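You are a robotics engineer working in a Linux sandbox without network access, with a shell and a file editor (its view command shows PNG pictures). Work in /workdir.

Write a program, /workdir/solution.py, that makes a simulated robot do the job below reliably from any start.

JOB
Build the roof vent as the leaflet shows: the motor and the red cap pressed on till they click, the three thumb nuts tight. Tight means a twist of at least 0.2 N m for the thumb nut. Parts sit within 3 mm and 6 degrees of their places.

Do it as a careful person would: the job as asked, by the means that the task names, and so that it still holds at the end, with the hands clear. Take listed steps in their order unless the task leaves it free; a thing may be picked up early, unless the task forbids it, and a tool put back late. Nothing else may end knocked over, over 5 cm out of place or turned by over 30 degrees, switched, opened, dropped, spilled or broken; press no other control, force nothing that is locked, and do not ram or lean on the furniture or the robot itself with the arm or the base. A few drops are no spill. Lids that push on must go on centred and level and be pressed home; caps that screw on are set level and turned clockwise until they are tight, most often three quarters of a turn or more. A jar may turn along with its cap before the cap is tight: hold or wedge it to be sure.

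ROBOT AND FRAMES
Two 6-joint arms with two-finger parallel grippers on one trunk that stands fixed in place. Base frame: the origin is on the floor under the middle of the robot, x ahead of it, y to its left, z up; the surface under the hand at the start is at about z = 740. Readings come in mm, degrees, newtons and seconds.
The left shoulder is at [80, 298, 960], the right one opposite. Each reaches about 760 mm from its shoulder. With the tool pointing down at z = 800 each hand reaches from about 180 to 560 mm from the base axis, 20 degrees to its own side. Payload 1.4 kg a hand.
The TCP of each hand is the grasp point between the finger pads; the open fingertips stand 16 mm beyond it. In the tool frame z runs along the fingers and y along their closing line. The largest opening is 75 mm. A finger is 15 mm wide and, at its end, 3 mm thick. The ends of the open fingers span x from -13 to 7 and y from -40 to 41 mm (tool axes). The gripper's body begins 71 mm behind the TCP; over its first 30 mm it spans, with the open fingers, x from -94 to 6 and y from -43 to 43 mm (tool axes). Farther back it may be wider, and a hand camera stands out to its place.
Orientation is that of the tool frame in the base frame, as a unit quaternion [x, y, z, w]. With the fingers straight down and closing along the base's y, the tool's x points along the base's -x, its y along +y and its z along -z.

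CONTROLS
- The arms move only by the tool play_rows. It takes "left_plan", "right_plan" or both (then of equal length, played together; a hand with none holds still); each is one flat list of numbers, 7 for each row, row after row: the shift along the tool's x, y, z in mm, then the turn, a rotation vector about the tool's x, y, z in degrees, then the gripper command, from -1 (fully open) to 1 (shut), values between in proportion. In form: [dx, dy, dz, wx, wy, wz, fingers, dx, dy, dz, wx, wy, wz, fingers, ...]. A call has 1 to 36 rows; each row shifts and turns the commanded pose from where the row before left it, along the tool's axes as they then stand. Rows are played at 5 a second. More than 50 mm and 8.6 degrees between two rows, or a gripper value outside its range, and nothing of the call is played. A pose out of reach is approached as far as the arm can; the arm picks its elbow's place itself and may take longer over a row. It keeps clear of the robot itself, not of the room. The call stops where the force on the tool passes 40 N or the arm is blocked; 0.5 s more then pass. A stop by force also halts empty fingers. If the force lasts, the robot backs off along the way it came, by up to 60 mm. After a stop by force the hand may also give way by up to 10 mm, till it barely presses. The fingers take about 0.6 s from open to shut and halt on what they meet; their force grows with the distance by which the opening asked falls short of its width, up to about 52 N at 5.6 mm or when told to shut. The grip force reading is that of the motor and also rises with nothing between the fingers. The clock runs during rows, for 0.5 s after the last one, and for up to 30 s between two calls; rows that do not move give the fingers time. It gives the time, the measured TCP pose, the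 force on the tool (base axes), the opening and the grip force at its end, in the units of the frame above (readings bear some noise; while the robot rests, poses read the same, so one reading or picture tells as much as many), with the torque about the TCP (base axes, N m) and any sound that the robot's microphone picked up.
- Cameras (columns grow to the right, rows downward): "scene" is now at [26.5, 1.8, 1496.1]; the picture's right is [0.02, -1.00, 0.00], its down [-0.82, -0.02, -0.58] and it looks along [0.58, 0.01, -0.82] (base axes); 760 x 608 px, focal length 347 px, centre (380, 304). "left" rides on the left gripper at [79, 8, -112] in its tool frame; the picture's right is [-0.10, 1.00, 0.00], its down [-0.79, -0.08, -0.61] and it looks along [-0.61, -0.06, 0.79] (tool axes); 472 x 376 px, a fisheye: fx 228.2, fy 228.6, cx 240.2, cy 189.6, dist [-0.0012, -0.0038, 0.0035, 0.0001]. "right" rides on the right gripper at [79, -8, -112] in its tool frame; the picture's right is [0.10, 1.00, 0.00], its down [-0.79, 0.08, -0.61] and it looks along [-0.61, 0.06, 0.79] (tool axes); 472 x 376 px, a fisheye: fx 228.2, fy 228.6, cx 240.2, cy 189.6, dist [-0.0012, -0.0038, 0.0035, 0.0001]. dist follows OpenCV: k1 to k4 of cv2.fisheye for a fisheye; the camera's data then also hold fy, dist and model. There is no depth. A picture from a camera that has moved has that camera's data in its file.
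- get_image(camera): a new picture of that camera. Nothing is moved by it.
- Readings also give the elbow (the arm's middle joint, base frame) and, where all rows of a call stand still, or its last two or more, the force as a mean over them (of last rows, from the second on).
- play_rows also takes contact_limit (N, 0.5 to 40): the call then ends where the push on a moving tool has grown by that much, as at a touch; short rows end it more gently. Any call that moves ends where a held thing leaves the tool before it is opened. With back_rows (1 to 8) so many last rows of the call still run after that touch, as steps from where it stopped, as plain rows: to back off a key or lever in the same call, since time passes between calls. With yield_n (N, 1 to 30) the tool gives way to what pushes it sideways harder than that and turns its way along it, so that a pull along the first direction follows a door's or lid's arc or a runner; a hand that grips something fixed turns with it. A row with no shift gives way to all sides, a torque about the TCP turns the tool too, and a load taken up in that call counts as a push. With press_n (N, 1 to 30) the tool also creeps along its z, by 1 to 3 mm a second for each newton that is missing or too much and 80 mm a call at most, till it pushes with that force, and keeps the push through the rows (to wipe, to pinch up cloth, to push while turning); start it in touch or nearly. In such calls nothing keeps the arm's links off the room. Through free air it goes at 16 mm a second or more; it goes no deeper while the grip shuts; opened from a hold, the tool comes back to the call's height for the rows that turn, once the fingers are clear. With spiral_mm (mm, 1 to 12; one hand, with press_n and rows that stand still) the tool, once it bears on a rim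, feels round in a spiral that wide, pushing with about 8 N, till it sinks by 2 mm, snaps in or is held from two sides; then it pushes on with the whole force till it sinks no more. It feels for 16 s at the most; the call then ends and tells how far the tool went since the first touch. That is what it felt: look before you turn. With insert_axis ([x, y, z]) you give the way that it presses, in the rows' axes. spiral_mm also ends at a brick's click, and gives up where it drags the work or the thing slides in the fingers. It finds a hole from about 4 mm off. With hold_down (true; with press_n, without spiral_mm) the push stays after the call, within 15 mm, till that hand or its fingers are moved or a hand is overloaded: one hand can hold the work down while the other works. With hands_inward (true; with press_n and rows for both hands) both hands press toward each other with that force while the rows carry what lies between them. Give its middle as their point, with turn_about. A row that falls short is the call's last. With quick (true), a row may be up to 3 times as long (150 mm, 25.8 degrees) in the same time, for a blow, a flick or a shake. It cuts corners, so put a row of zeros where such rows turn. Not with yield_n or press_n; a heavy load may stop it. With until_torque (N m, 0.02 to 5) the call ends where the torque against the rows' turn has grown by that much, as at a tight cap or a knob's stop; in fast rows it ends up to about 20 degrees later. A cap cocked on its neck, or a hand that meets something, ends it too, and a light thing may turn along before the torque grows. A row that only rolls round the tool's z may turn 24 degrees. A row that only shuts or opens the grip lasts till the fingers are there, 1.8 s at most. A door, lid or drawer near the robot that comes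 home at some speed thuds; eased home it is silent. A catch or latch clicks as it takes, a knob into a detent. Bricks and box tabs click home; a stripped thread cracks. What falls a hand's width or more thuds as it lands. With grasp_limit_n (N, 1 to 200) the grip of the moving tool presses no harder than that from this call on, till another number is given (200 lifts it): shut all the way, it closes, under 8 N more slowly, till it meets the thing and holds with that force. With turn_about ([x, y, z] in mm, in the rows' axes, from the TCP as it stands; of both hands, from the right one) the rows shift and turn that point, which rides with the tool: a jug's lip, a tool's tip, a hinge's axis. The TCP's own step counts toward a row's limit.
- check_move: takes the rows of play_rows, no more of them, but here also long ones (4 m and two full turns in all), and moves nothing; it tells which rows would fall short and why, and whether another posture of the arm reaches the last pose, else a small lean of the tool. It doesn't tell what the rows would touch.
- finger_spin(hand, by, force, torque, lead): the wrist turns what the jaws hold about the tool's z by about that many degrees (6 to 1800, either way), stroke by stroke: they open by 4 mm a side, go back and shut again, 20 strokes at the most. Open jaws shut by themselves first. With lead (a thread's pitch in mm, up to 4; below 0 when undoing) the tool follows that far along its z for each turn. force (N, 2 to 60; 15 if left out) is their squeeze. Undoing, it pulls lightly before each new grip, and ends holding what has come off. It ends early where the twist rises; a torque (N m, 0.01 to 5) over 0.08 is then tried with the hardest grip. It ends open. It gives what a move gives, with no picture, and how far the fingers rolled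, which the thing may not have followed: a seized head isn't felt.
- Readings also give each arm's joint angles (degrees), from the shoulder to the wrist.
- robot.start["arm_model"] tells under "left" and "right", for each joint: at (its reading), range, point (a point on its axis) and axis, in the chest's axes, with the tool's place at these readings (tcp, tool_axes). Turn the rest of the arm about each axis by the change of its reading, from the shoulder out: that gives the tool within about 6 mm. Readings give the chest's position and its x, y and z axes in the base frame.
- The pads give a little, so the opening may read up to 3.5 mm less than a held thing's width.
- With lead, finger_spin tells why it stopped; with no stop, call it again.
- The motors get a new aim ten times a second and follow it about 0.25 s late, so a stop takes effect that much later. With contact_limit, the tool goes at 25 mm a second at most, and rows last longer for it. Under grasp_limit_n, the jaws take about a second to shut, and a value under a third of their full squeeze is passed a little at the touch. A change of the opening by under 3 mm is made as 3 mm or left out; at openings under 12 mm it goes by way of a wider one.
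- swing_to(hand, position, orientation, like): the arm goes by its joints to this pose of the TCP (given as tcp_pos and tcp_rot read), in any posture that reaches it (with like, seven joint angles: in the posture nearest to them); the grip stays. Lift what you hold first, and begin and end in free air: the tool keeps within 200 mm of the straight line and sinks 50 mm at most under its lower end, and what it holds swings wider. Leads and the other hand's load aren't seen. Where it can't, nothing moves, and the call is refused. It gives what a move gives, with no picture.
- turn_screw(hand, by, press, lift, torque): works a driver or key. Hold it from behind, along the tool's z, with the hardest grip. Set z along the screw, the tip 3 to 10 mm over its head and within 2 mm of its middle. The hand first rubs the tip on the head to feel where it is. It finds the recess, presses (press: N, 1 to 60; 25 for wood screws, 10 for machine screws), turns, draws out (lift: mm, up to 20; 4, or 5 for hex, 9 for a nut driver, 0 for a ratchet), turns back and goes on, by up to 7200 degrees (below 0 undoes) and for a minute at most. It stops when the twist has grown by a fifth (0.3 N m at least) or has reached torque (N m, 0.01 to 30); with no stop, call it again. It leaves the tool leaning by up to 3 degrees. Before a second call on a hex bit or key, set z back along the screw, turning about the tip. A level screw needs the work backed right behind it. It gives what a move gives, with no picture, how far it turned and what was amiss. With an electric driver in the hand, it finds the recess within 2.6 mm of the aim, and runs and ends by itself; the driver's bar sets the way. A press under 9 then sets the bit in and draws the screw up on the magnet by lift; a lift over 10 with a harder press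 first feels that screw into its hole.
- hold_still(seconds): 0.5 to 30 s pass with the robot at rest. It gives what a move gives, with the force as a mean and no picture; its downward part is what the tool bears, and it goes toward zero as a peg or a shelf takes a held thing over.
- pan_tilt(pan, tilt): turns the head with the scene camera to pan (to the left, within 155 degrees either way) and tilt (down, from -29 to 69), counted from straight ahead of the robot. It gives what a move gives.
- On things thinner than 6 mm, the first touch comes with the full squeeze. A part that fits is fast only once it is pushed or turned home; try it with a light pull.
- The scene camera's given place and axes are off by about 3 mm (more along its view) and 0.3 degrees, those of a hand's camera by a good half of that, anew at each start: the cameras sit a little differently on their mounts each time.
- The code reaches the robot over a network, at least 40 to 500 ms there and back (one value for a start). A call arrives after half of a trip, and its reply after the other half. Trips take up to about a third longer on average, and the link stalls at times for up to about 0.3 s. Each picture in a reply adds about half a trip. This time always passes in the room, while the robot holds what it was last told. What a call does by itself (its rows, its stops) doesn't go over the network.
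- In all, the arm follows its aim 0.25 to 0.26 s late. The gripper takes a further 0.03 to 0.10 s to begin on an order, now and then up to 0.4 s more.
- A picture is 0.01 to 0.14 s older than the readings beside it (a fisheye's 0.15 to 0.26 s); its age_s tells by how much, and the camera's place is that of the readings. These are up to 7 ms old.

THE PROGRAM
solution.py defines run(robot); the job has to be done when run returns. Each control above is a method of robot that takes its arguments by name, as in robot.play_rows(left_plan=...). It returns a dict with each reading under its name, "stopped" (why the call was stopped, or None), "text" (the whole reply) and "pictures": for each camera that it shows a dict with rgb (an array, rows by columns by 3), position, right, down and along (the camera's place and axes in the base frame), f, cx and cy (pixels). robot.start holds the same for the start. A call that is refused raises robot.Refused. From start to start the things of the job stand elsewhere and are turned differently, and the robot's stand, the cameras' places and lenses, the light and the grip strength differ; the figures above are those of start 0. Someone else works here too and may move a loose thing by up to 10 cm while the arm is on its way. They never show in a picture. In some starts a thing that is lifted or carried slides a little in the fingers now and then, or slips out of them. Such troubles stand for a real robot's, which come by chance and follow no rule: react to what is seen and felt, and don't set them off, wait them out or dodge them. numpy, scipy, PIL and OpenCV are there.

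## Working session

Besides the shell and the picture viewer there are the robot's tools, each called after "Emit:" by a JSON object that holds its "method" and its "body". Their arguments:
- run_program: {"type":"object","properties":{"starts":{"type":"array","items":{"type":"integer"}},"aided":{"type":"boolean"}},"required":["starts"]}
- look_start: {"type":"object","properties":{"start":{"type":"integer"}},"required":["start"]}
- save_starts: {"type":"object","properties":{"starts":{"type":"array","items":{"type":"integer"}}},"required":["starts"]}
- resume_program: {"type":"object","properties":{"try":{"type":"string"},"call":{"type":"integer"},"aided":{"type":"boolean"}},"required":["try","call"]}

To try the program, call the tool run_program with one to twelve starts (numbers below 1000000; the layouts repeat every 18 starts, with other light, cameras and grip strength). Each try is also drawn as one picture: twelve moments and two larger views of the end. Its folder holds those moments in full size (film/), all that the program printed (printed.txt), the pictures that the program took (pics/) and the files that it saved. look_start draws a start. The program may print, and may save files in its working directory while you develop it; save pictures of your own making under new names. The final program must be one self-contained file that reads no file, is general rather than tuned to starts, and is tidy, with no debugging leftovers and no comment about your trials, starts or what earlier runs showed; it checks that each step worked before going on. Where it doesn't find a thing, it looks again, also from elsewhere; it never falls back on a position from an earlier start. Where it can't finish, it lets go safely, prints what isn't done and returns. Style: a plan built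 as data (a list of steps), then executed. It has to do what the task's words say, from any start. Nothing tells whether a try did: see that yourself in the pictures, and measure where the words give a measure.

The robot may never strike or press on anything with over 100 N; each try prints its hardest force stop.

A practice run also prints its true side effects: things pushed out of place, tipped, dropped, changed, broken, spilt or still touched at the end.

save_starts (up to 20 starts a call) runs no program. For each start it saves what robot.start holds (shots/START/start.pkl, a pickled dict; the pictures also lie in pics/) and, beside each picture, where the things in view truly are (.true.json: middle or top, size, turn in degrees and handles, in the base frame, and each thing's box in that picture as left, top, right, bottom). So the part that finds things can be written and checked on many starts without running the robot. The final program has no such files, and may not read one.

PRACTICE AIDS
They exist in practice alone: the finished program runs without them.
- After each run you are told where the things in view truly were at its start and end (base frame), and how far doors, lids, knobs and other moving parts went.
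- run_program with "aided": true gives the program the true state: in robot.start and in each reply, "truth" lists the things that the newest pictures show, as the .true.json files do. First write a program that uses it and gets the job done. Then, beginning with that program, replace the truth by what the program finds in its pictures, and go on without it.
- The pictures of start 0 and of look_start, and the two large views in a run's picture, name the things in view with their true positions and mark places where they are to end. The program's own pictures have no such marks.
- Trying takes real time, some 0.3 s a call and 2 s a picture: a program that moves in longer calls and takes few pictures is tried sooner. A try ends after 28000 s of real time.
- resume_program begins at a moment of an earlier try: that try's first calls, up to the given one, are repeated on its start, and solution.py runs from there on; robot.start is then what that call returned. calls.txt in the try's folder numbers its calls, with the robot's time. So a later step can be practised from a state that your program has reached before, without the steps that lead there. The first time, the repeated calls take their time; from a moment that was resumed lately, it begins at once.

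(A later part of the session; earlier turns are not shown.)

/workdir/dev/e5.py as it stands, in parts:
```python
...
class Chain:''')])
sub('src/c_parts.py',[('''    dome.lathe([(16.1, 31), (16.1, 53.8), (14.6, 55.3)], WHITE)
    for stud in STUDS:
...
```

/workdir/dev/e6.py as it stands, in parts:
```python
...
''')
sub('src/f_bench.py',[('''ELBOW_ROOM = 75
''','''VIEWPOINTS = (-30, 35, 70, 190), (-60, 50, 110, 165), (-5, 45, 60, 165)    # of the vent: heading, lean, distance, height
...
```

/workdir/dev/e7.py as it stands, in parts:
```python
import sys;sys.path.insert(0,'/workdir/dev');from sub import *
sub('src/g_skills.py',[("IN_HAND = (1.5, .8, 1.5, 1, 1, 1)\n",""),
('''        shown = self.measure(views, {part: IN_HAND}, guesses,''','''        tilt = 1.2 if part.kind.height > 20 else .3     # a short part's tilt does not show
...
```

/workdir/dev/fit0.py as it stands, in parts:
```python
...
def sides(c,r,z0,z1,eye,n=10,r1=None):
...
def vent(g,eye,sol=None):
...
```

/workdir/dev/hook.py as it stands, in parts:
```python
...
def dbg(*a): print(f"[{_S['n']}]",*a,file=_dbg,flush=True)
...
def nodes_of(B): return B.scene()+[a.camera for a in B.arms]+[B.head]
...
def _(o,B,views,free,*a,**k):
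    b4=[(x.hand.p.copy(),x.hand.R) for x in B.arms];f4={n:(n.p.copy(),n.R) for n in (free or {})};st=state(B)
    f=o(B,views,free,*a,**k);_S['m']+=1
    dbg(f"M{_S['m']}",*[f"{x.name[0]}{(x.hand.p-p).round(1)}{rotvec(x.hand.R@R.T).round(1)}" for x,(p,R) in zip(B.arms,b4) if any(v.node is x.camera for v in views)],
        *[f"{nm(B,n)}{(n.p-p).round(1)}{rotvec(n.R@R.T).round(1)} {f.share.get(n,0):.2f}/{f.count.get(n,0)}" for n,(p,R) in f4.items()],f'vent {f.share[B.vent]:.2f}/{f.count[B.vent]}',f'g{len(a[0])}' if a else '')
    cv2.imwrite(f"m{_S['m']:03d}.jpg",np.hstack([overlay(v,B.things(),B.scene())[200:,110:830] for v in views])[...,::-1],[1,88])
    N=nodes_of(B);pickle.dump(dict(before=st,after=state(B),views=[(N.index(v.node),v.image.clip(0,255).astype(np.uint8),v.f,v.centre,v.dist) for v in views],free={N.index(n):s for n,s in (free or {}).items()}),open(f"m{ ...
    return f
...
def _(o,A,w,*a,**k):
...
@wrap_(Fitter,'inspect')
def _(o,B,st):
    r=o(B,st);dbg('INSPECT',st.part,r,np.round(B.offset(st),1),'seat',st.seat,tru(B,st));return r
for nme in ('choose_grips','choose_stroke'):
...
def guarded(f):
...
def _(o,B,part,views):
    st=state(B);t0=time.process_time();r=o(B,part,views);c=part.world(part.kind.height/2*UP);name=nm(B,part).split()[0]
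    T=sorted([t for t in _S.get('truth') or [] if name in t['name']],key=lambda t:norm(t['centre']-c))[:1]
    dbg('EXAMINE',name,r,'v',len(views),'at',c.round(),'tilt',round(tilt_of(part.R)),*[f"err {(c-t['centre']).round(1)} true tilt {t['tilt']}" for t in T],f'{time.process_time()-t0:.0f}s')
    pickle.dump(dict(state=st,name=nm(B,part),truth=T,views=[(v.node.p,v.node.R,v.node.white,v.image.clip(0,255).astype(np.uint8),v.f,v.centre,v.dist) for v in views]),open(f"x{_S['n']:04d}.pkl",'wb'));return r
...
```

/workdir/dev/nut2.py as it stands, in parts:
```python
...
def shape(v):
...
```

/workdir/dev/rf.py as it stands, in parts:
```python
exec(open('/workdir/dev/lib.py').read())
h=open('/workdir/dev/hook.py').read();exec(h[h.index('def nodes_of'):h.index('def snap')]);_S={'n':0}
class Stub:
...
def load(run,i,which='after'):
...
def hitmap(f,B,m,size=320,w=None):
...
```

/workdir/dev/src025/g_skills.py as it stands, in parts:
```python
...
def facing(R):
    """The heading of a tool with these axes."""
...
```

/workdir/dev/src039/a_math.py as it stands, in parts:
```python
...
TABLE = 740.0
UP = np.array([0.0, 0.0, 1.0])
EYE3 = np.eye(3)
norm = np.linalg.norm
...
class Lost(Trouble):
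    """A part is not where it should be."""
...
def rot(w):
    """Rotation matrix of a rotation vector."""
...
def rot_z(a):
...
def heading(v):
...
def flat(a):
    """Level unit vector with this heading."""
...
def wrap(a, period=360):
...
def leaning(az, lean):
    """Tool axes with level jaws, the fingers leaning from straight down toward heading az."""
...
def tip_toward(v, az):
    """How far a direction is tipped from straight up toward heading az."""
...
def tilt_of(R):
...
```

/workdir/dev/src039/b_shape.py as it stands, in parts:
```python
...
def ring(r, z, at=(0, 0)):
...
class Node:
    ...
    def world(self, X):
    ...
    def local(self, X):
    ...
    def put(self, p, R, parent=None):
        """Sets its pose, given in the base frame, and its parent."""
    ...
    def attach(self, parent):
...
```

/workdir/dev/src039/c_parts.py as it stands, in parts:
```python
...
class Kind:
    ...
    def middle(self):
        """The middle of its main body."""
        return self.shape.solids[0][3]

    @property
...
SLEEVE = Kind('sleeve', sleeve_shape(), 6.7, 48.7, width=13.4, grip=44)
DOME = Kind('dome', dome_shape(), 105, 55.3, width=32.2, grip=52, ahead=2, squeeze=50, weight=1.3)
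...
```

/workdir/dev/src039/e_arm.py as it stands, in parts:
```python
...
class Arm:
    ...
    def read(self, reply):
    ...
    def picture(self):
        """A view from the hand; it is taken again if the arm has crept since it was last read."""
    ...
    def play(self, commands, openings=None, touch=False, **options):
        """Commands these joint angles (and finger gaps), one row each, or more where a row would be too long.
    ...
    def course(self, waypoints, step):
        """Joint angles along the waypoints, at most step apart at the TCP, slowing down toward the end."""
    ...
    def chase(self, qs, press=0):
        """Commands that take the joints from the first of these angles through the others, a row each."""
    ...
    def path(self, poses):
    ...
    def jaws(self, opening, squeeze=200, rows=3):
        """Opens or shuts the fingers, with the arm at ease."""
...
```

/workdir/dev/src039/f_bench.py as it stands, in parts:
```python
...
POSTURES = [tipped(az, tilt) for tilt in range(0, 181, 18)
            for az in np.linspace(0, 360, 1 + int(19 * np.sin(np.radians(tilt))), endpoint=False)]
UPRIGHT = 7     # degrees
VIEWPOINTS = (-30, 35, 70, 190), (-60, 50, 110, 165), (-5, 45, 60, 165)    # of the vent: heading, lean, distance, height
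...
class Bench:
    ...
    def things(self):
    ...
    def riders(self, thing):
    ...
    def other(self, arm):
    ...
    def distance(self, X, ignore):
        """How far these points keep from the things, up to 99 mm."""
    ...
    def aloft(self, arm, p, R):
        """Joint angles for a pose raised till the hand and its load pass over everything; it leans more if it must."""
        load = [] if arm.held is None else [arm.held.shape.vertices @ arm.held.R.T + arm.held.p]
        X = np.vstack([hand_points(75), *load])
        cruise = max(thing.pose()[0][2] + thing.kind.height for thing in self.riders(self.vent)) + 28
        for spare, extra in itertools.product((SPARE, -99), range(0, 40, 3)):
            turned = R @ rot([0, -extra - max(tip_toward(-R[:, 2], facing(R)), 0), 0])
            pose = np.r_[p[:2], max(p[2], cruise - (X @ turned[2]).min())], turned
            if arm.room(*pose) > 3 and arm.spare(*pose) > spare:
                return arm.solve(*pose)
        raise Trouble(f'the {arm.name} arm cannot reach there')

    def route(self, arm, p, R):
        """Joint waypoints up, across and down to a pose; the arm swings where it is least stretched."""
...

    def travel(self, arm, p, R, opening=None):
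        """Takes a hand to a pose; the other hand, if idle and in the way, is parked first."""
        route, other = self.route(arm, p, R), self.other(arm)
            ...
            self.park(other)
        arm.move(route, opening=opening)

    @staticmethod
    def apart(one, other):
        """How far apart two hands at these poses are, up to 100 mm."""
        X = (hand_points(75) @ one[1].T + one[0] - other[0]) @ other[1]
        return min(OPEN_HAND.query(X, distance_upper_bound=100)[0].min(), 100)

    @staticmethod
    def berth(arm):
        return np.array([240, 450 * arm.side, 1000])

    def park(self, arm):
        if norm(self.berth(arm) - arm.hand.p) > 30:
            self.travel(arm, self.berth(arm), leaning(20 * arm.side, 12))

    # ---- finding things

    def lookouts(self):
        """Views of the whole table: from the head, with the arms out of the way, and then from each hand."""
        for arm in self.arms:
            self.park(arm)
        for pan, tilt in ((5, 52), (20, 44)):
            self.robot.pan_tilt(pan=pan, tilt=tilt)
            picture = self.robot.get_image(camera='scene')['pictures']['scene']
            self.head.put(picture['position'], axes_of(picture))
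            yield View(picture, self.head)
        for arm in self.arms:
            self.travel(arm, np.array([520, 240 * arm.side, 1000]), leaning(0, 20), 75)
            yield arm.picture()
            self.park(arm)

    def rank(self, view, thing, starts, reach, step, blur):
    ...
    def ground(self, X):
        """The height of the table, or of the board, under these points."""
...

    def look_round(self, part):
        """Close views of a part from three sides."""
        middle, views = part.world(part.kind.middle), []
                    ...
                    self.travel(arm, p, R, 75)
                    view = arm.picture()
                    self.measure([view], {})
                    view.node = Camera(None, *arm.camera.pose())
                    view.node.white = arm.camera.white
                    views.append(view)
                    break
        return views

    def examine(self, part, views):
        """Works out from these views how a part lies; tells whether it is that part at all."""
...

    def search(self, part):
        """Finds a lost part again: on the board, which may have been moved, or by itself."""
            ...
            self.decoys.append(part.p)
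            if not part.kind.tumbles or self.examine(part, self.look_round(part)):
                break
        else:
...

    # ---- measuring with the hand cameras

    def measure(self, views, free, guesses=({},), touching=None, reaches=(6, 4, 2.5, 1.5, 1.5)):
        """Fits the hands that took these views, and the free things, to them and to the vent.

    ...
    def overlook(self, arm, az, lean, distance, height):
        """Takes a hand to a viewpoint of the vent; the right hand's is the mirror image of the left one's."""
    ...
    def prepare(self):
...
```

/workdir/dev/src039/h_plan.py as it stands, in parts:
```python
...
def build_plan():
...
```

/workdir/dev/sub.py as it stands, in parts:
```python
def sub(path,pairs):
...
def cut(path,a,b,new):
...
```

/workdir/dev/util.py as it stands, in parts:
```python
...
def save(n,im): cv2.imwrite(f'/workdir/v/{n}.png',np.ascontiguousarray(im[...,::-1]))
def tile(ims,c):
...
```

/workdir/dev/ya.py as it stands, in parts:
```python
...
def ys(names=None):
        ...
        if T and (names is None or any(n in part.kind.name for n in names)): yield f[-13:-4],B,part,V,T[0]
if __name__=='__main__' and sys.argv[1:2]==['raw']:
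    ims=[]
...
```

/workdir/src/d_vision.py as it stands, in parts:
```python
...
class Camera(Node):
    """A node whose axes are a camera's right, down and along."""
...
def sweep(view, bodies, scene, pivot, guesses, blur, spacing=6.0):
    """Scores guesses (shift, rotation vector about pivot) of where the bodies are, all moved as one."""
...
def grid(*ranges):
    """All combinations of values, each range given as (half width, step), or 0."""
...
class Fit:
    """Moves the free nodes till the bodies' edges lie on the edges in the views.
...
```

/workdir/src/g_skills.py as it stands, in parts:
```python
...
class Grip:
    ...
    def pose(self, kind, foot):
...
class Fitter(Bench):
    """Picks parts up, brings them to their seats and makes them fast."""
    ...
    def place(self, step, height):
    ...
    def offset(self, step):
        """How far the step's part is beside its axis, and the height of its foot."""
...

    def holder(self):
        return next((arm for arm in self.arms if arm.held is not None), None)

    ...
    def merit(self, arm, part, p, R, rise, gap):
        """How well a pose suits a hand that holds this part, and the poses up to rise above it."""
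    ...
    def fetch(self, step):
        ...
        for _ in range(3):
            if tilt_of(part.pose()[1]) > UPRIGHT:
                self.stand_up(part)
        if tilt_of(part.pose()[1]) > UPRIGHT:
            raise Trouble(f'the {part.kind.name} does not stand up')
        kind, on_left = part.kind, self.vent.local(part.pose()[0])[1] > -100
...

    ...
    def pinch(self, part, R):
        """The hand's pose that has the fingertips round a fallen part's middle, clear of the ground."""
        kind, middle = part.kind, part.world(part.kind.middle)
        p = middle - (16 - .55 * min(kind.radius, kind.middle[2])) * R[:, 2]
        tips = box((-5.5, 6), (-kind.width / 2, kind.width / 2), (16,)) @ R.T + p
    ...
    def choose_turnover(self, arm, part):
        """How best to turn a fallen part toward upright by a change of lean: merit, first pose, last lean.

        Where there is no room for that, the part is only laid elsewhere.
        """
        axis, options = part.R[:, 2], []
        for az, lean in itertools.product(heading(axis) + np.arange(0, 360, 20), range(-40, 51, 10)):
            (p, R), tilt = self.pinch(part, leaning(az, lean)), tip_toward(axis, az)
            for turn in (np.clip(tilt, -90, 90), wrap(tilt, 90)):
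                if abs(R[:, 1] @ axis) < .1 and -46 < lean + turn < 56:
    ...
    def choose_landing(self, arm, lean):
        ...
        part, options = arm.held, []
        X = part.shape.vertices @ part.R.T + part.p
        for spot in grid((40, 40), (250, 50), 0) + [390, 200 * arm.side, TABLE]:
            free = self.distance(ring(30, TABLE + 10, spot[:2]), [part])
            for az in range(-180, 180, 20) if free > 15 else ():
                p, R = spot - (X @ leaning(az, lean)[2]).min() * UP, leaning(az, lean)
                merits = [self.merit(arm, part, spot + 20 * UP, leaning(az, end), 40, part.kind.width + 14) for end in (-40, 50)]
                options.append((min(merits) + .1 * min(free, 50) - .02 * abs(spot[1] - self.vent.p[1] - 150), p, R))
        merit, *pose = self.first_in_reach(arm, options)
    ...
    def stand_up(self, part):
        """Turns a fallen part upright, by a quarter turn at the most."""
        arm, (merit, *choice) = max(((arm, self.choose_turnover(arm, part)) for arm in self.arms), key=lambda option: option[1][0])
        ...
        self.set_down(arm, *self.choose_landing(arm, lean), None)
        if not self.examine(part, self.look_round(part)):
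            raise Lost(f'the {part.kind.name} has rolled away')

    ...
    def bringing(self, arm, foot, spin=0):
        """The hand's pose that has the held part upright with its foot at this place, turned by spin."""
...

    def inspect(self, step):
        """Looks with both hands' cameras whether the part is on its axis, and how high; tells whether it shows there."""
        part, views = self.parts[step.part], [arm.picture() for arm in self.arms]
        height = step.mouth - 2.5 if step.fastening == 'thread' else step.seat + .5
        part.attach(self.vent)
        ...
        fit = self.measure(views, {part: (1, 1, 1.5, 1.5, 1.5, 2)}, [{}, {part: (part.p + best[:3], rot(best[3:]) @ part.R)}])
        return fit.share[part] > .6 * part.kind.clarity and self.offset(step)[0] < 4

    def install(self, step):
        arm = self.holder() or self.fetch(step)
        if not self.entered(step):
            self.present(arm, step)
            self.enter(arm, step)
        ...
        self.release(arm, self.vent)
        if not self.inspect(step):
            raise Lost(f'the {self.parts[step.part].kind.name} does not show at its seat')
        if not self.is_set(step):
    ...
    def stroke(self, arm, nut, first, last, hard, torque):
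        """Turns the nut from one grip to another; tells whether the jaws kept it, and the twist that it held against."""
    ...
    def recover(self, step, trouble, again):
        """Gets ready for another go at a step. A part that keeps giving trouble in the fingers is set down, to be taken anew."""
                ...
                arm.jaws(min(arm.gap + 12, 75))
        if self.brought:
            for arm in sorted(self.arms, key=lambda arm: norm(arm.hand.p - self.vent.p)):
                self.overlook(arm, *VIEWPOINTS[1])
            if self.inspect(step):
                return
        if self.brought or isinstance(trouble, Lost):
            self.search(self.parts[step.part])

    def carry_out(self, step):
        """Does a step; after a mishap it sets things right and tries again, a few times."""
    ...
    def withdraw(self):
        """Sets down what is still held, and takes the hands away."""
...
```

```bash
cd /workdir; export OMP_NUM_THREADS=1 OPENBLAS_NUM_THREADS=1; python - <<'E'
import sys; sys.path.insert(0,'dev')
from sub import sub
sub('src/c_parts.py',[("        return self.shape.solids[0][3]\n","        return self.shape.solids[0][3] if self.shape.solids else self.height / 2 * UP\n")])
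E
cat > dev/yb.py <<'E'
exec(open('/workdir/dev/ya.py').read().split("if __name__=='__main__' and")[0])
def comb(self,part,views):
    kind,centre,hits=part.kind,self.vent.p+90*UP,[]
    shifts=grid((112,8),(112,8),(48,8),0,0,0)
    if not kind.tumbles and kind is not DOME: shifts=shifts[norm(shifts[:,:2],axis=1)<70]
    for R in POSTURES:
        if tilt_of(R)>(91 if kind.tumbles else 75): continue
        part.put(centre-R@kind.middle,R)
        scores=sum(sweep(view,[part],[part],centre,shifts,4,14) for view in views)
        hits.append((scores.max(),part.p+shifts[scores.argmax(),:3],R))
    return sorted(hits,key=lambda h:-h[0])
if __name__=='__main__':
    k=int(sys.argv[1]);out={}
    for j,(tag,B,part,V,T) in enumerate(c for c in ys() if 'cap' not in c[2].kind.name and 'sleeve' not in c[2].kind.name):
        if j%2!=k: continue
        t=time.time();H=comb(B,part,V);out[tag]=H;true=np.array(T['centre'])-[579.5,0,740]
        print(tag,part.kind.name,true.round(),T['tilt'],f'{time.time()-t:.0f}s',*[f"{s:.2f}:{norm(B.vent.local(p+R@UP*part.kind.height/2)-true):.0f}/{tilt_of(R):.0f}" for s,p,R in H[:6]],flush=True)
    pickle.dump(out,open(f'/tmp/yb{k}.pkl','wb'))
E
(timeout 400 python dev/yb.py 0 > /tmp/o0 & timeout 400 python dev/yb.py 1 > /tmp/o1 & wait); cat /tmp/o0 /tmp/o1 | sort -k2,3
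```

```text
232/y0117 dome [  0. -10. 126.] 0 42s 2.38:2/0 1.53:26/18 1.46:33/18 1.38:27/18 1.29:18/18 1.27:26/18
223/y0157 dome [-106.   -1.   89.] 40 42s 2.52:5/36 1.26:210/36 1.24:96/72 1.24:55/72 1.23:19/54 1.21:33/18
226/y0068 fan wheel [12. -3. 67.] 31 15s 1.61:6/18 1.36:20/36 1.25:6/36 1.15:22/18 1.14:9/0 1.11:23/18
228/y0079 fan wheel [ -2.   8. 103.] 43 19s 1.27:7/36 1.21:5/54 1.20:10/36 1.16:7/18 1.11:11/36 1.06:9/36
229/y0308 fan wheel [ 20. 120.  56.] 71 17s 1.05:98/36 1.03:104/72 1.02:97/54 1.01:106/18 0.97:114/18 0.97:96/72
231/y0071 fan wheel [14. 26. 77.] 5 19s 1.70:4/0 1.30:19/18 1.25:11/18 1.18:40/36 1.15:15/18 1.12:15/18
232/y0091 fan wheel [-2. 27. 77.] 6 20s 1.65:5/0 1.42:7/18 1.26:5/18 1.26:8/18 1.23:7/18 1.22:5/18
222/y0164 fly screen [-2.  1. 80.] 0 16s 3.15:3/0 2.39:7/18 2.27:10/18 2.25:3/18 2.22:11/18 2.20:7/54
224/y0065 fly screen [ 6. 17. 87.] 7 13s 2.94:3/0 2.61:5/18 2.58:13/18 2.45:22/36 2.40:13/18 2.37:13/18
225/y0068 fly screen [ 8. 19. 88.] 7 14s 2.89:7/0 2.56:7/18 2.54:14/18 2.46:14/18 2.39:23/36 2.31:7/18
231/y0097 fly screen [16. 31. 87.] 7 12s 2.60:5/0 2.46:22/18 2.29:31/36 2.14:22/18 2.13:22/18 2.09:5/18
233/y0128 fly screen [-2. -1. 80.] 0 12s 3.05:3/0 2.32:9/18 2.30:3/18 2.29:6/18 2.22:6/18 2.14:3/36
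225/y0042 motor [ 10. -24.  57.] 62 53s 1.83:75/54 1.73:36/54 1.71:53/90 1.71:43/90 1.68:84/54 1.68:67/90
226/y0042 motor [-26.  -8.  56.] 63 54s 1.56:140/72 1.55:120/72 1.54:30/90 1.53:23/90 1.51:21/54 1.50:26/90
224/y0041 motor [26. -1. 58.] 58 46s 1.70:62/90 1.70:75/54 1.63:64/72 1.60:63/72 1.60:53/90 1.59:67/90
227/y0158 thumb nut [ 14.  36. 124.] 6 22s 2.02:6/0 1.97:6/18 1.96:8/18 1.95:6/18 1.94:6/18 1.93:7/18
227/y0183 thumb nut [-40.  67. 123.] 0 21s 2.79:4/18 2.74:4/18 2.71:5/0 2.66:4/18 2.62:5/18 2.60:4/90
227/y0208 thumb nut [-38. -67. 123.] 0 22s 2.85:132/18 2.80:132/18 2.80:131/0 2.71:5/18 2.70:4/18 2.69:4/18
```

```bash
cd /workdir; export OMP_NUM_THREADS=1 OPENBLAS_NUM_THREADS=1; cat > dev/yc.py <<'E'
exec(open('/workdir/dev/yb.py').read().split("if __name__=='__main__':\n    k=")[0])
HH=pickle.load(open('/tmp/yb0.pkl','rb'))|pickle.load(open('/tmp/yb1.pkl','rb'))
def refine(self,part,views,hits):
    kind,fits=part.kind,[]
    for _,part.p,part.R in hits[:6]:
        for reach,turn,blur in ((6,9,3),(3,4,2)):
            middle=part.world(kind.middle)
            spins=[(sum(sweep(view,[part],[part],middle,np.c_[[[0,0,0]],[s*part.R[:,2]]],blur,6) for view in views)[0],s) for s in grid((kind.period/2,4))[:,0]] if kind.period else [(0,0)]
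            part.R=part.R@rot_z(max(spins)[1])
            moves=grid(*[(reach,reach/2)]*3,(turn,turn/2),(turn,turn/2),0);moves[:,3:]=moves[:,3:]@part.R.T
            best=moves[sum(sweep(view,[part],self.things(),middle,moves,blur,4*blur) for view in views).argmax()]
            R=rot(best[3:])@part.R;part.put(middle+best[:3]-R@kind.middle,R)
        fit=Fit(views,[part],self.things(),{part:(3,3,3,5,5,5)},(6,4,2.5,1.5,1.5))
        fits.append((fit.merit,fit.share[part],part.p,part.R))
    _,share,part.p,part.R=max(fits,key=lambda f:f[0]);return share
k=int(sys.argv[1])
for j,(tag,B,part,V,T) in enumerate(c for c in ys() if 'cap' not in c[2].kind.name and 'sleeve' not in c[2].kind.name and 'motor' not in c[2].kind.name):
    if j%2!=k: continue
    true=np.array(T['centre'])-[579.5,100*('229' in tag),740];t=time.time()
    s=refine(B,part,V,HH[tag]);a=f"{s:.2f} {(B.vent.local(part.world(UP*part.kind.height/2))-true).round(1)} {tilt_of(part.R):.0f} {time.time()-t:.0f}s";t=time.time()
    _,part.p,part.R=HH[tag][0];r=B.examine(part,V)
    print(tag,part.kind.name,T['tilt'],'refine',a,'| examine',r,(B.vent.local(part.world(UP*part.kind.height/2))-true).round(1),round(tilt_of(part.R)),f'{time.time()-t:.0f}s',flush=True)
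E
(timeout 500 python dev/yc.py 0 > /tmp/o0 & timeout 500 python dev/yc.py 1 > /tmp/o1 & wait); cat /tmp/o0 /tmp/o1 | sort -k2,3
```

```text
232/y0117 dome 0 refine 0.71 [ 0.3  0.1 -0.5] 0 4s | examine True [ 0.5  0.1 -0.5] 0 25s
223/y0157 dome 40 refine 0.81 [ 0.8 -0.1 -1.1] 40 4s | examine True [ 0.9 -0.1 -1.1] 40 28s
226/y0068 fan wheel 31 refine 0.53 [ 0.2 -0.5  0.2] 30 7s | examine True [ 0.1  0.1 -0.5] 35 29s
228/y0079 fan wheel 43 refine 0.67 [ 0.6 -0.8 -0.3] 43 7s | examine True [ 0.6 -0.7 -0.4] 43 27s
229/y0308 fan wheel 71 refine 0.43 [ 1.2  0.1 -0.8] 71 7s | examine True [ 1.4  0.6 -0.6] 70 21s
231/y0071 fan wheel 5 refine 0.61 [ 0.5 -0.3 -0.4] 5 7s | examine True [ 0.7  0.5 -0.4] 0 34s
232/y0091 fan wheel 6 refine 0.60 [ 0.2 -1.1 -0.9] 5 9s | examine True [-0.  -0.  -0.6] 0 33s
222/y0164 fly screen 0 refine 0.80 [ 0.7 -0.9 -0.4] 0 4s | examine False [ 0.2 -0.8  0. ] 0 22s
224/y0065 fly screen 7 refine 0.80 [ 0.9  0.4 -0.2] 7 4s | examine True [-0.6 -2.6  0.3] 0 24s
225/y0068 fly screen 7 refine 0.77 [ 0.4 -0.1 -1.3] 7 4s | examine True [-1.4 -2.9 -0.6] 0 19s
231/y0097 fly screen 7 refine 0.69 [-0.5  0.6 -0.2] 7 3s | examine True [-1.9 -2.1  0.1] 0 17s
233/y0128 fly screen 0 refine 0.80 [ 0.3 -0.  -0.4] 0 4s | examine False [-0.  -0.1 -0.1] 0 18s
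227/y0158 thumb nut 6 refine 0.66 [ 1.4 -0.5 -1.6] 5 2s | examine True [ 1.3 -0.3 -1.9] 0 7s
227/y0183 thumb nut 0 refine 0.78 [ 1.5 -0.3 -0.3] 4 2s | examine True [ 1.3 -0.1 -0.4] 0 6s
227/y0208 thumb nut 0 refine 0.78 [ 0.3 -0.3 -0.1] 5 2s | examine True [  0.9 133.9  -0.5] 0 6s
```

```bash
cd /workdir; export OMP_NUM_THREADS=1 OPENBLAS_NUM_THREADS=1; cat > dev/yd.py <<'E'
exec(open('/workdir/dev/ya.py').read().split("if __name__=='__main__' and")[0])
ims=[]
for tag,B,part,V,T in ys(['motor']):
    if tag[:3] not in sys.argv[1:]: continue
    true=np.array(T['centre'])-[579.5,0,740];kind=part.kind;centre=B.vent.p+48*UP;hits=[];t=time.time()
    shifts=grid((32,4),(32,4),(12,4),0,0,0)
    for R in POSTURES:
        if not 10<tilt_of(R)<91: continue
        part.put(centre-R@kind.middle,R)
        scores=sum(sweep(view,[part],B.things(),centre,shifts,2.5,8) for view in V)
        hits.append((scores.max(),part.p+shifts[scores.argmax(),:3],R))
    hits.sort(key=lambda h:-h[0])
    print(tag,true,T['tilt'],f'{time.time()-t:.0f}s',*[f"{s:.2f}:{norm(B.vent.local(p+R@UP*part.kind.height/2)-true):.0f}/{tilt_of(R):.0f}" for s,p,R in hits[:8]])
    out=[]
    for _,part.p,part.R in hits[:12]:
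        f=Fit(V,[part],B.things(),{part:(3,3,3,10,10,10)},(6,4,2.5,1.5,1.5));out.append((f.merit,f.share[part],norm(B.vent.local(part.world(UP*41.5))-true),tilt_of(part.R),part.p,part.R))
    out.sort(key=lambda o:-o[0]);print('  ',*[np.array(o[:4]).round(2) for o in out[:5]])
    part.p,part.R=out[0][4:];f=Fit(V,[part],B.things(),{part:(.01,.01,.01,0,0,0)},(1.5,));ims+=hitmap(f,B,part,300,70)
cv2.imwrite(f'/tmp/m{sys.argv[1]}.png',tile(ims,4)[...,::-1])
E
(python dev/yd.py 224 225 > /tmp/o0 & python dev/yd.py 226 > /tmp/o1 & wait); cat /tmp/o0 /tmp/o1; python -c "
import cv2,numpy as np
cv2.imwrite('v/a.png',np.vstack([cv2.imread('/tmp/m224.png'),cv2.imread('/tmp/m226.png')]))"
```

```text
224/y0041 [25.5 -1.  58. ] 58 12s 1.29:21/36 1.28:20/36 1.26:19/36 1.25:20/18 1.19:13/36 1.18:48/54 1.18:32/72 1.17:27/72
   [19.75  0.48 31.14 73.96] [11.44  0.42 19.6  22.46] [10.77  0.41 37.23 90.95] [ 5.83  0.38 48.3  53.64] [ 3.35  0.36 12.33 38.11]
225/y0042 [ 10.5 -24.   57. ] 62 12s 1.34:25/36 1.31:34/54 1.30:24/54 1.30:38/72 1.30:29/72 1.28:45/72 1.28:22/54 1.26:18/54
   [14.23  0.45 23.2  49.86] [ 8.94  0.38 24.2  56.98] [ 8.71  0.39 27.12 74.97] [ 4.44  0.37 37.28 66.04] [ 4.39  0.38 32.38 72.75]
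226/y0042 [-25.5  -8.   56. ] 63 10s 1.30:4/72 1.23:5/72 1.21:25/90 1.18:15/90 1.16:8/90 1.16:15/72 1.14:3/72 1.13:21/36
   [27.99  0.52  2.17 65.75] [24.43  0.51  1.14 66.68] [ 7.6   0.4   9.2  86.83] [ 6.84  0.39  6.75 72.08] [ 6.53  0.39 14.47 87.39]
```

View /workdir/v/a.png

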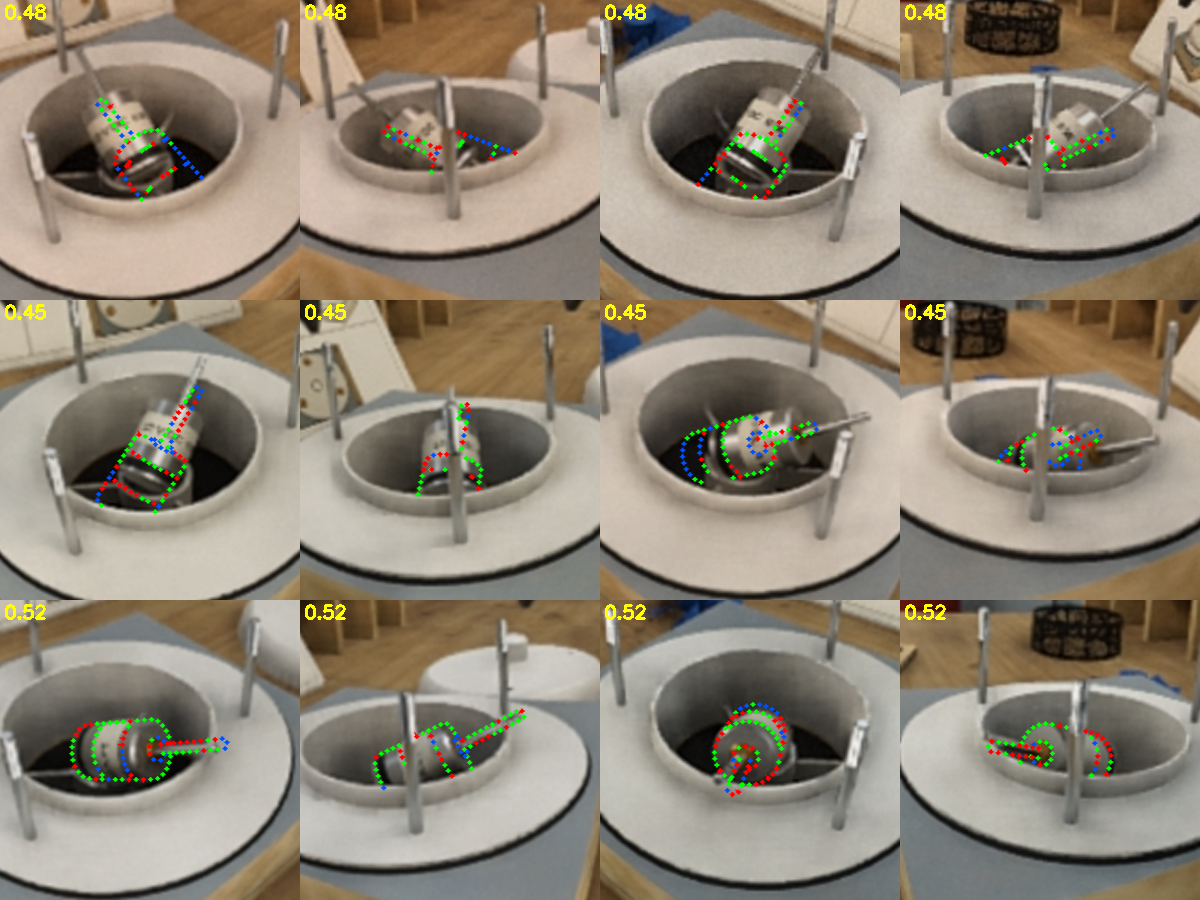

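```bash
cd /workdir; export OMP_NUM_THREADS=1 OPENBLAS_NUM_THREADS=1; python - <<'E'
import sys; sys.path.insert(0,'dev')
from sub import sub,cut
sub('src/f_bench.py',[
("cruise = max(thing.pose()[0][2] + thing.kind.height for thing in self.riders(self.vent)) + 28",
 "cruise = max(thing.world(thing.shape.vertices)[:, 2].max() for thing in self.riders(self.vent)) + 28"),
("""    def look_round(self, part):
""",'''    def snapshot(self, arm):
        """A view from the hand, measured against the vent, that stays good when the hand moves on."""
        view = arm.picture()
        self.measure([view], {})
        view.node = Camera(None, *arm.camera.pose())
        view.node.white = arm.camera.white
        return view

    def survey(self):
        """Views of the vent from four sides."""
        views = []
        for arm in sorted(self.arms, key=lambda arm: norm(arm.hand.p - self.vent.p)):
            for viewpoint in VIEWPOINTS[:2]:
                self.overlook(arm, *viewpoint)
                arm.jaws(75)
                views.append(self.snapshot(arm))
        return views

    def look_round(self, part):
'''),
("""                    view = arm.picture()
                    self.measure([view], {})
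                    view.node = Camera(None, *arm.camera.pose())
                    view.node.white = arm.camera.white
                    views.append(view)
""","""                    views.append(self.snapshot(arm))
"""),
("""            if not part.kind.tumbles or self.examine(part, self.look_round(part)):
""","""            if not part.kind.tumbles or self.examine(part, self.look_round(part)) > .5 * part.kind.clarity:
"""),
("""    # ---- measuring with the hand cameras
""",'''    def comb(self, part, views):
        """Looks in these views for a part that has fallen on the vent; tells whether it is there."""
        kind, centre, shifts = part.kind, self.vent.p + 90 * UP, grid((112, 8), (112, 8), (48, 8), 0, 0, 0)
        for twin in self.riders(self.vent):
            if twin.kind is kind and twin is not part:
                shifts = shifts[norm(centre + shifts[:, :3] - twin.world(kind.middle), axis=1) > 15]
        _, part.p, part.R = max(self.try_postures(part, views, centre, shifts, 4), key=lambda hit: hit[0])
        if self.examine(part, views) > .5:
            part.attach(self.vent)
        return part.parent is self.vent

    # ---- measuring with the hand cameras
''')])
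cut('src/f_bench.py',"    def examine(self, part, views):","    def search(self, part):",'''    @staticmethod
    def try_postures(part, views, middle, shifts, blur):
        """The part's best (score, place, axes) in each posture, with its middle shifted about."""
        hits = []
        for R in POSTURES:
            part.put(middle - R @ part.kind.middle, R)
            scores = sum((sweep(view, [part], [part], middle, shifts, blur, 3 * blur) for view in views), np.zeros(len(shifts)))
            hits.append((scores.max(), part.p + shifts[scores.argmax(), :3], R))
        return hits

    def examine(self, part, views):
        """Works out from these views how a part lies; tells what share of its edges bears that out."""
        kind, eyes, fits = part.kind, {view.node: view.node.pose() for view in views}, []
        hits = self.try_postures(part, views, part.world(kind.middle), grid((15, 3), (15, 3), (12, 3), 0, 0, 0), 2)
        starts = [(hit, 1) for hit in (hits[0], hits[-1])] + [(hit, 10) for hit in sorted(hits, key=lambda hit: -hit[0])[:8]]
        for (_, part.p, part.R), turn in starts:
            free = {part: (3, 3, 3, turn, turn, turn)} | dict.fromkeys(eyes, (.7, .7, .7, 0, 0, 0))
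            fit = Fit(views, [part], self.things(), free, (6, 4, 2.5, 1.5, 1.5), eyes)
            X = part.world(kind.shape.vertices)
            sunk = min(X[:, 2].min() - TABLE, self.board.shape.distance(self.board.local(X))) < -3
            fits.append((fit.merit + 4 * (turn == 1) - 12 * sunk, fit.share[part], part.p, part.R))
        _, share, part.p, part.R = max(fits, key=lambda fit: fit[0])
        if kind is SLEEVE and tilt_of(part.R) > 90:     # its ends are alike
            part.put(part.world(kind.height * UP), part.R @ rot([180, 0, 0]))
        if kind.tumbles and tilt_of(part.R) < UPRIGHT:
            part.R = EYE3
        mistaken = kind.tumbles and self.distance(part.world([kind.middle]), [part, self.board]) < 4
        return 0 if mistaken else share

''')
sub('src/g_skills.py',[
("""    def holder(self):
""",'''    def astray(self, step):
        """Whether the part has fallen over, or lies on the vent beside its place."""
        part = self.parts[step.part]
        return tilt_of(part.pose()[1]) > UPRIGHT or (part.parent is self.vent and self.offset(step)[0] > 4)

    def holder(self):
'''),
("""            if tilt_of(part.pose()[1]) > UPRIGHT:
                self.stand_up(part)
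        if tilt_of(part.pose()[1]) > UPRIGHT:
""","""            if self.astray(step):
                self.stand_up(part)
        if self.astray(step):
"""),
('''        """The hand's pose that has the fingertips round a fallen part's middle, clear of the ground."""
        kind, middle = part.kind, part.world(part.kind.middle)
''','''        """The hand's pose for a fallen part: at a wide one's hub, rim or knob, else round its middle and clear of the ground."""
        kind, middle = part.kind, part.world(part.kind.middle)
        if not kind.tumbles:
            return part.world((kind.grip - 9) * UP) - R @ [0, kind.aside, 11], R
'''),
("""        Where there is no room for that, the part is only laid elsewhere.
""","""        Where there is no room for that, a slender part is only laid elsewhere.
"""),
("axis, options = part.R[:, 2], []","axis, options = part.pose()[1][:, 2], []"),
("for turn in (np.clip(tilt, -90, 90), wrap(tilt, 90)):","for turn in (np.clip(tilt, -90, 90), wrap(tilt, 90)) if part.kind.tumbles else (tilt,):"),
("""        X = part.shape.vertices @ part.R.T + part.p
        for spot in grid((40, 40), (250, 50), 0) + [390, 200 * arm.side, TABLE]:
            free = self.distance(ring(30, TABLE + 10, spot[:2]), [part])
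            for az in range(-180, 180, 20) if free > 15 else ():
                p, R = spot - (X @ leaning(az, lean)[2]).min() * UP, leaning(az, lean)
                merits = [self.merit(arm, part, spot + 20 * UP, leaning(az, end), 40, part.kind.width + 14) for end in (-40, 50)]
""","""        X, ends = part.shape.vertices @ part.R.T + part.p, (-40, 50) if part.kind.tumbles else (lean,)
        for spot in grid((40, 40), (250, 50), 0) + [390, 200 * arm.side, TABLE]:
            free = self.distance(ring(max(part.kind.radius, 30), TABLE + 10, spot[:2]), [part])
            for az in range(-180, 180, 20) if free > 15 else ():
                R = leaning(az, lean)
                p = spot + part.kind.aside * flat(az - 90) - (X @ R[2]).min() * UP
                merits = [self.merit(arm, part, np.r_[p[:2], TABLE + 20], leaning(az, end), 40, part.kind.width + 14) for end in ends]
"""),
('''"""Turns a fallen part upright, by a quarter turn at the most."""''','''"""Sets a fallen part on the table, turning it upright by a quarter turn at the most."""'''),
("""        if not self.examine(part, self.look_round(part)):
""","""        if not part.kind.tumbles:
            part.put([*part.p[:2], TABLE], EYE3)
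        elif self.examine(part, self.look_round(part)) < .5 * part.kind.clarity:
"""),
('''    def inspect(self, step):
        """Looks with both hands' cameras whether the part is on its axis, and how high; tells whether it shows there."""
        part, views = self.parts[step.part], [arm.picture() for arm in self.arms]
''','''    def inspect(self, step, views):
        """Looks in these views whether the part is on its axis, and how high; tells whether it shows there."""
        part = self.parts[step.part]
'''),
("fit.share[part] > .6 * part.kind.clarity and self.offset","fit.share[part] > .5 * part.kind.clarity and self.offset"),
("        if not self.inspect(step):\n","        if not self.inspect(step, [arm.picture() for arm in self.arms]):\n"),
("""        if self.brought:
            for arm in sorted(self.arms, key=lambda arm: norm(arm.hand.p - self.vent.p)):
                self.overlook(arm, *VIEWPOINTS[1])
            if self.inspect(step):
                return
        if self.brought or isinstance(trouble, Lost):
            self.search(self.parts[step.part])
""","""        foot = self.vent.local(part.pose()[0])
        self.brought |= norm(foot[:2]) < 150 and foot[2] > 30       # it slipped out over the vent
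        views = self.survey() if self.brought else []
        if not self.inspect(step, views) if views else isinstance(trouble, Lost):
            try:
                self.search(part)
            except Lost:
                if not (views and self.comb(part, views)):
                    raise
"""),
("""        arm = self.holder()
        if arm is not None:
            if again""","""        arm, part = self.holder(), self.parts[step.part]
        if arm is not None:
            if again"""),
])
sub('dev/hook.py',[("def _(o,B,st):\n    r=o(B,st);dbg('INSPECT'","def _(o,B,st,views):\n    r=o(B,st,views);dbg('INSPECT'"),
("dbg('EXAMINE',name,r,","dbg('EXAMINE',name,round(r,2),"),
("""    cv2.imwrite(f"m{""","""    if any(v.node not in nodes_of(B) for v in views): return f
    cv2.imwrite(f"m{""")])
E
grep -n "def recover" -A28 src/g_skills.py; cat dev/drop2.py
```

```text
468:    def recover(self, step, trouble, again):
469-        """Gets ready for another go at a step. A part that keeps giving trouble in the fingers is set down, to be taken anew."""
470-        arm, part = self.holder(), self.parts[step.part]
471-        if arm is not None:
472-            if again or tilt_of(self.source[1]) > UPRIGHT:
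473-                self.put_back(arm)
474-            return
475-        for arm in self.arms:
476-            if arm.gap < 60:
477-                arm.jaws(min(arm.gap + 12, 75))
478-        foot = self.vent.local(part.pose()[0])
479-        self.brought |= norm(foot[:2]) < 150 and foot[2] > 30       # it slipped out over the vent
480-        views = self.survey() if self.brought else []
481-        if not self.inspect(step, views) if views else isinstance(trouble, Lost):
482-            try:
483-                self.search(part)
484-            except Lost:
485-                if not (views and self.comb(part, views)):
486-                    raise
487-
488-    def carry_out(self, step):
489-        """Does a step; after a mishap it sets things right and tries again, a few times."""
490-        mishap, self.tried = None, []
491-        self.brought = self.left.clicked = self.right.clicked = False
492-        for attempt in range(8):
493-            try:
494-                if mishap:
495-                    print(f'{step.part}: {mishap}; trying again')
496-                    self.recover(step, mishap, attempt % 2 == 0)
def run(robot):
    B=Fitter(robot);B.prepare();P={s.part:s for s in build_plan()};rng=np.random.default_rng(int(abs(robot.start['left_tcp_pos'][0])*10))
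    names=[f'sleeve {rng.integers(3)}',f'nut {rng.integers(3)}','cap','motor'];rng.shuffle(names)
    for name in names[:3]:
        st=_S['step']=P[name];B.tried=[];part=B.parts[name];dbg('STEP',name)
        try: A=B.fetch(st)
        except Trouble as e:
            dbg('FAIL',e);continue
        p,R=B.bringing(A,B.place(st,max(st.mouth+18,72)),wrap(B.goal.az-facing(A.hand.R)));route=B.route(A,p,R);B.park(B.other(A))
        C=A.chase(A.course(route,40));k=int(rng.integers(5,9));A.held=None
        A.play(C[:k+1],[0]*(k-1)+[part.kind.width+8]*2,touch=True);A.play([A.q]*8,touch=True);A.read(robot.hold_still(seconds=.5))
        part.attach(None);B.brought=False;mishap=Lost('slipped')
        for attempt in range(3):
            try:
                B.recover(st,mishap,attempt%2==1);A=B.holder() or B.fetch(st);A.picture();dbg('FETCHED',name,'gap',A.gap,'err',(part.pose()[0]+part.kind.height/2*UP).round(1),tru(B,st));B.put_back(A);break
            except (Trouble,robot.Refused) as e: mishap=e
        else: dbg('GAVEUP',mishap)
    B.withdraw()
run=guarded(run)
```

```bash
cd /workdir; export OMP_NUM_THREADS=1 OPENBLAS_NUM_THREADS=1; python - <<'E'
import sys; sys.path.insert(0,'dev')
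from sub import sub,cut
cut('src/g_skills.py',"        views = self.survey() if self.brought else []","    def carry_out(self, step):","""        if self.brought:
            views = self.survey()
            try:
                if not self.inspect(step, views):
                    self.search(part)
            except Lost:
                if not self.comb(part, views):
                    raise
        elif isinstance(trouble, Lost):
            self.search(part)

""")
E
cat > dev/drop4.py <<'E'
class Enough(Exception): pass
def run(robot):
    B=Fitter(robot);B.prepare();P={s.part:s for s in build_plan()};rng=np.random.default_rng(int(abs(robot.start['left_tcp_pos'][0])*10))
    import re
    v=int(re.findall(r'start(\d+)',os.getcwd())[-1])%12
    seq=[['motor','-wheel'],['motor','-wheel'],['motor','-wheel'],['motor','-wheel'],['-screen','-sleeve 1'],['sleeve 0','sleeve 1','sleeve 2','-dome'],['motor','wheel','-cap'],['motor','wheel','-screen'],
         ['sleeve 0','sleeve 1','sleeve 2','dome','-nut 0'],['sleeve 0','sleeve 1','sleeve 2','dome','-nut 1'],['-screen','-sleeve 2'],['motor','-wheel']][v]
    dbg('VARIANT',v);present,recover,stroke=B.present,B.recover,B.stroke;N={'rec':0,'strokes':0}
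    def dropper(A,st):
        B.present=present;part=A.held
        p,R=B.bringing(A,B.place(st,max(st.mouth+18,72)),wrap(B.goal.az-facing(A.hand.R)));route=B.route(A,p,R);B.park(B.other(A))
        Q=A.course(route,40);C=A.chase(Q);d=[norm((A.pose(q)[0]-p)[:2]) for q in Q];lim=rng.uniform(-20,90 if not part.kind.tumbles else 50);k=next(i for i,x in enumerate(d) if x<lim or i==len(d)-1)+1;A.held=None
        C=C+[C[-1]]*3
        A.play(C[:k+2],[0]*k+[part.kind.width+8]*2,touch=True);A.play([A.q]*8,touch=True);A.read(robot.hold_still(seconds=1.5))
        part.attach(None);dbg('DROP',st.part,B.vent.local(part.p).round());raise Lost('dropped')
    def counted(*a):
        N['rec']+=1
        if N['rec']>3: raise Enough
        return recover(*a)
    def strokes(*a):
        N['strokes']+=1
        if N['strokes']>7: raise Enough
        return stroke(*a)
    B.recover,B.stroke=counted,strokes
    for name in seq:
        st=P[name.strip('-')];N['rec']=0
        if name[0]=='-': B.present=dropper
        try: B.carry_out(st)
        except Enough:
            dbg('ENOUGH',name);break
        dbg('DONE',name)
    B.withdraw()
run=guarded(run)
E
python - <<'E'
exec(open('/workdir/dev/ya.py').read().split("if __name__=='__main__' and")[0])
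P={s.part:s for s in build_plan()}
for tag,B,part,V,T in ys():
    name=next(k for k,v in B.parts.items() if v is part);pose=part.pose();r=B.inspect(P[name],V);off=B.offset(P[name]);out=''
    if not r and name not in('motor','cap') and 'sleeve' not in name:
        part.attach(None);true=np.array(T['centre'])-[579.5,100*('229' in tag),740]
        shifts=grid((8,8),(8,8),(8,8),0,0,0);c=B.vent.world(true)
        _,part.p,part.R=max(B.try_postures(part,V,c,shifts,4),key=lambda h:h[0]);f=Fit(V,[part],B.things(),{part:(3,3,3,10,10,10)},(10,8,6,4,2.5,1.5,1.5));part.attach(B.vent)
        for A in B.arms:
            o=B.choose_turnover(A,part)
            out+=f' {A.name[0]}:{o[0]:.0f}'+(f' az{facing(o[2]):.0f} lean{-tip_toward(-o[2][:,2],facing(o[2])):.0f}>{o[3]:.0f}' if len(o)>1 else '')
        out+=f' tilt {tilt_of(part.R):.0f} toward {heading(part.R[:,2]):.0f} share {f.share[part]:.2f}'
    print(tag,name,T['tilt'],r,np.round(off,1),out,flush=True)
E
```

```text
222/y0139 cap 87 False [ 0.  82.5] 
222/y0164 screen 0 True [ 1.8 55.8] 
223/y0104 sleeve 1 0 False [ 1.4 56. ] 
223/y0130 sleeve 2 0 False [ 2.3 56.2] 
223/y0157 dome 40 False [ 2.3 83.9]  l:30 az-0 lean30>-10 r:30 az-0 lean30>-10 tilt 40 toward 180 share 0.81
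224/y0041 motor 58 True [ 0.3 14.5] 
224/y0065 screen 7 False [ 2.7 55.7]  l:28 az-75 lean40>35 r:29 az25 lean50>52 tilt 7 toward 66 share 0.80
225/y0042 motor 62 True [ 0.5 15.5] 
225/y0068 screen 7 False [ 1.  63.6]  l:28 az-76 lean40>35 r:30 az24 lean40>45 tilt 7 toward 65 share 0.77
226/y0042 motor 63 True [ 0.7 10.5] 
226/y0068 wheel 31 False [ 0.1 61.2]  l:-99 r:-99 tilt 29 toward -9 share 0.45
227/y0158 nut 0 6 False [  0.  116.3]  l:20 az-76 lean50>44 r:-99 tilt 6 toward 124 share 0.58
227/y0183 nut 1 0 True [  0.7 115.7] 
227/y0208 nut 2 0 True [  0.7 115.5] 
228/y0079 wheel 43 False [ 1.9 91. ]  l:23 az-81 lean50>7 r:-99 tilt 43 toward 99 share 0.66
229/y0308 wheel 71 False [ 1.5 62.8]  l:-99 r:-99 tilt 43 toward -1 share 0.15
231/y0071 wheel 5 False [ 1.  64.3]  l:24 az-67 lean50>52 r:28 az53 lean50>45 tilt 5 toward -107 share 0.61
231/y0097 screen 7 False [ 0.9 55.8]  l:29 az-55 lean40>37 r:29 az25 lean50>52 tilt 7 toward 65 share 0.69
232/y0091 wheel 6 False [ 0.9 60.2]  l:28 az-55 lean40>45 r:25 az65 lean50>46 tilt 5 toward -75 share 0.60
232/y0117 dome 0 False [ 4.6 96.6]  l:30 az-30 lean50>50 r:30 az30 lean50>50 tilt 0 toward -30 share 0.71
233/y0103 cap 180 False [ 0.  82.5] 
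233/y0128 screen 0 True [ 1.6 55.8] 
```

```bash
cd /workdir; export OMP_NUM_THREADS=1 OPENBLAS_NUM_THREADS=1; python - <<'E'
exec(open('/workdir/dev/ya.py').read().split("if __name__=='__main__' and")[0])
P={s.part:s for s in build_plan()};ims=[]
for tag,B,part,V,T in ys():
    name=next(k for k,v in B.parts.items() if v is part);om=B.measure;out=[];B.measure=lambda *a,**k:(out.append(om(*a,**k)),out[-1])[1]
    r=B.inspect(P[name],V);f=out[0];print(tag[:3],name,T['tilt'],r,f'{f.share[part]:.2f}/{f.count[part]}',end=' | ')
    if 'sleeve' in name: ims+=hitmap(f,B,part,300,50)
save('a',tile(ims,4))
E
```

```text
222 cap 87 False 0.00/50 | 222 screen 0 True 0.80/527 | 223 sleeve 1 0 False 0.36/116 | 223 sleeve 2 0 False 0.30/105 | 223 dome 40 False 0.12/617 | 224 motor 58 True 0.40/216 | 224 screen 7 False 0.31/519 | 225 motor 62 True 0.37/222 | 225 screen 7 False 0.28/568 | 226 motor 63 True 0.30/198 | 226 wheel 31 False 0.15/604 | 227 nut 0 6 False 0.00/93 | 227 nut 1 0 True 0.86/118 | 227 nut 2 0 True 0.75/109 | 228 wheel 43 False 0.18/596 | 229 wheel 71 False 0.08/603 | 231 wheel 5 False 0.15/616 | 231 screen 7 False 0.29/539 | 232 wheel 6 False 0.18/619 | 232 dome 0 False 0.30/641 | 233 cap 180 False 0.00/51 | 233 screen 0 True 0.78/528 | 
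```

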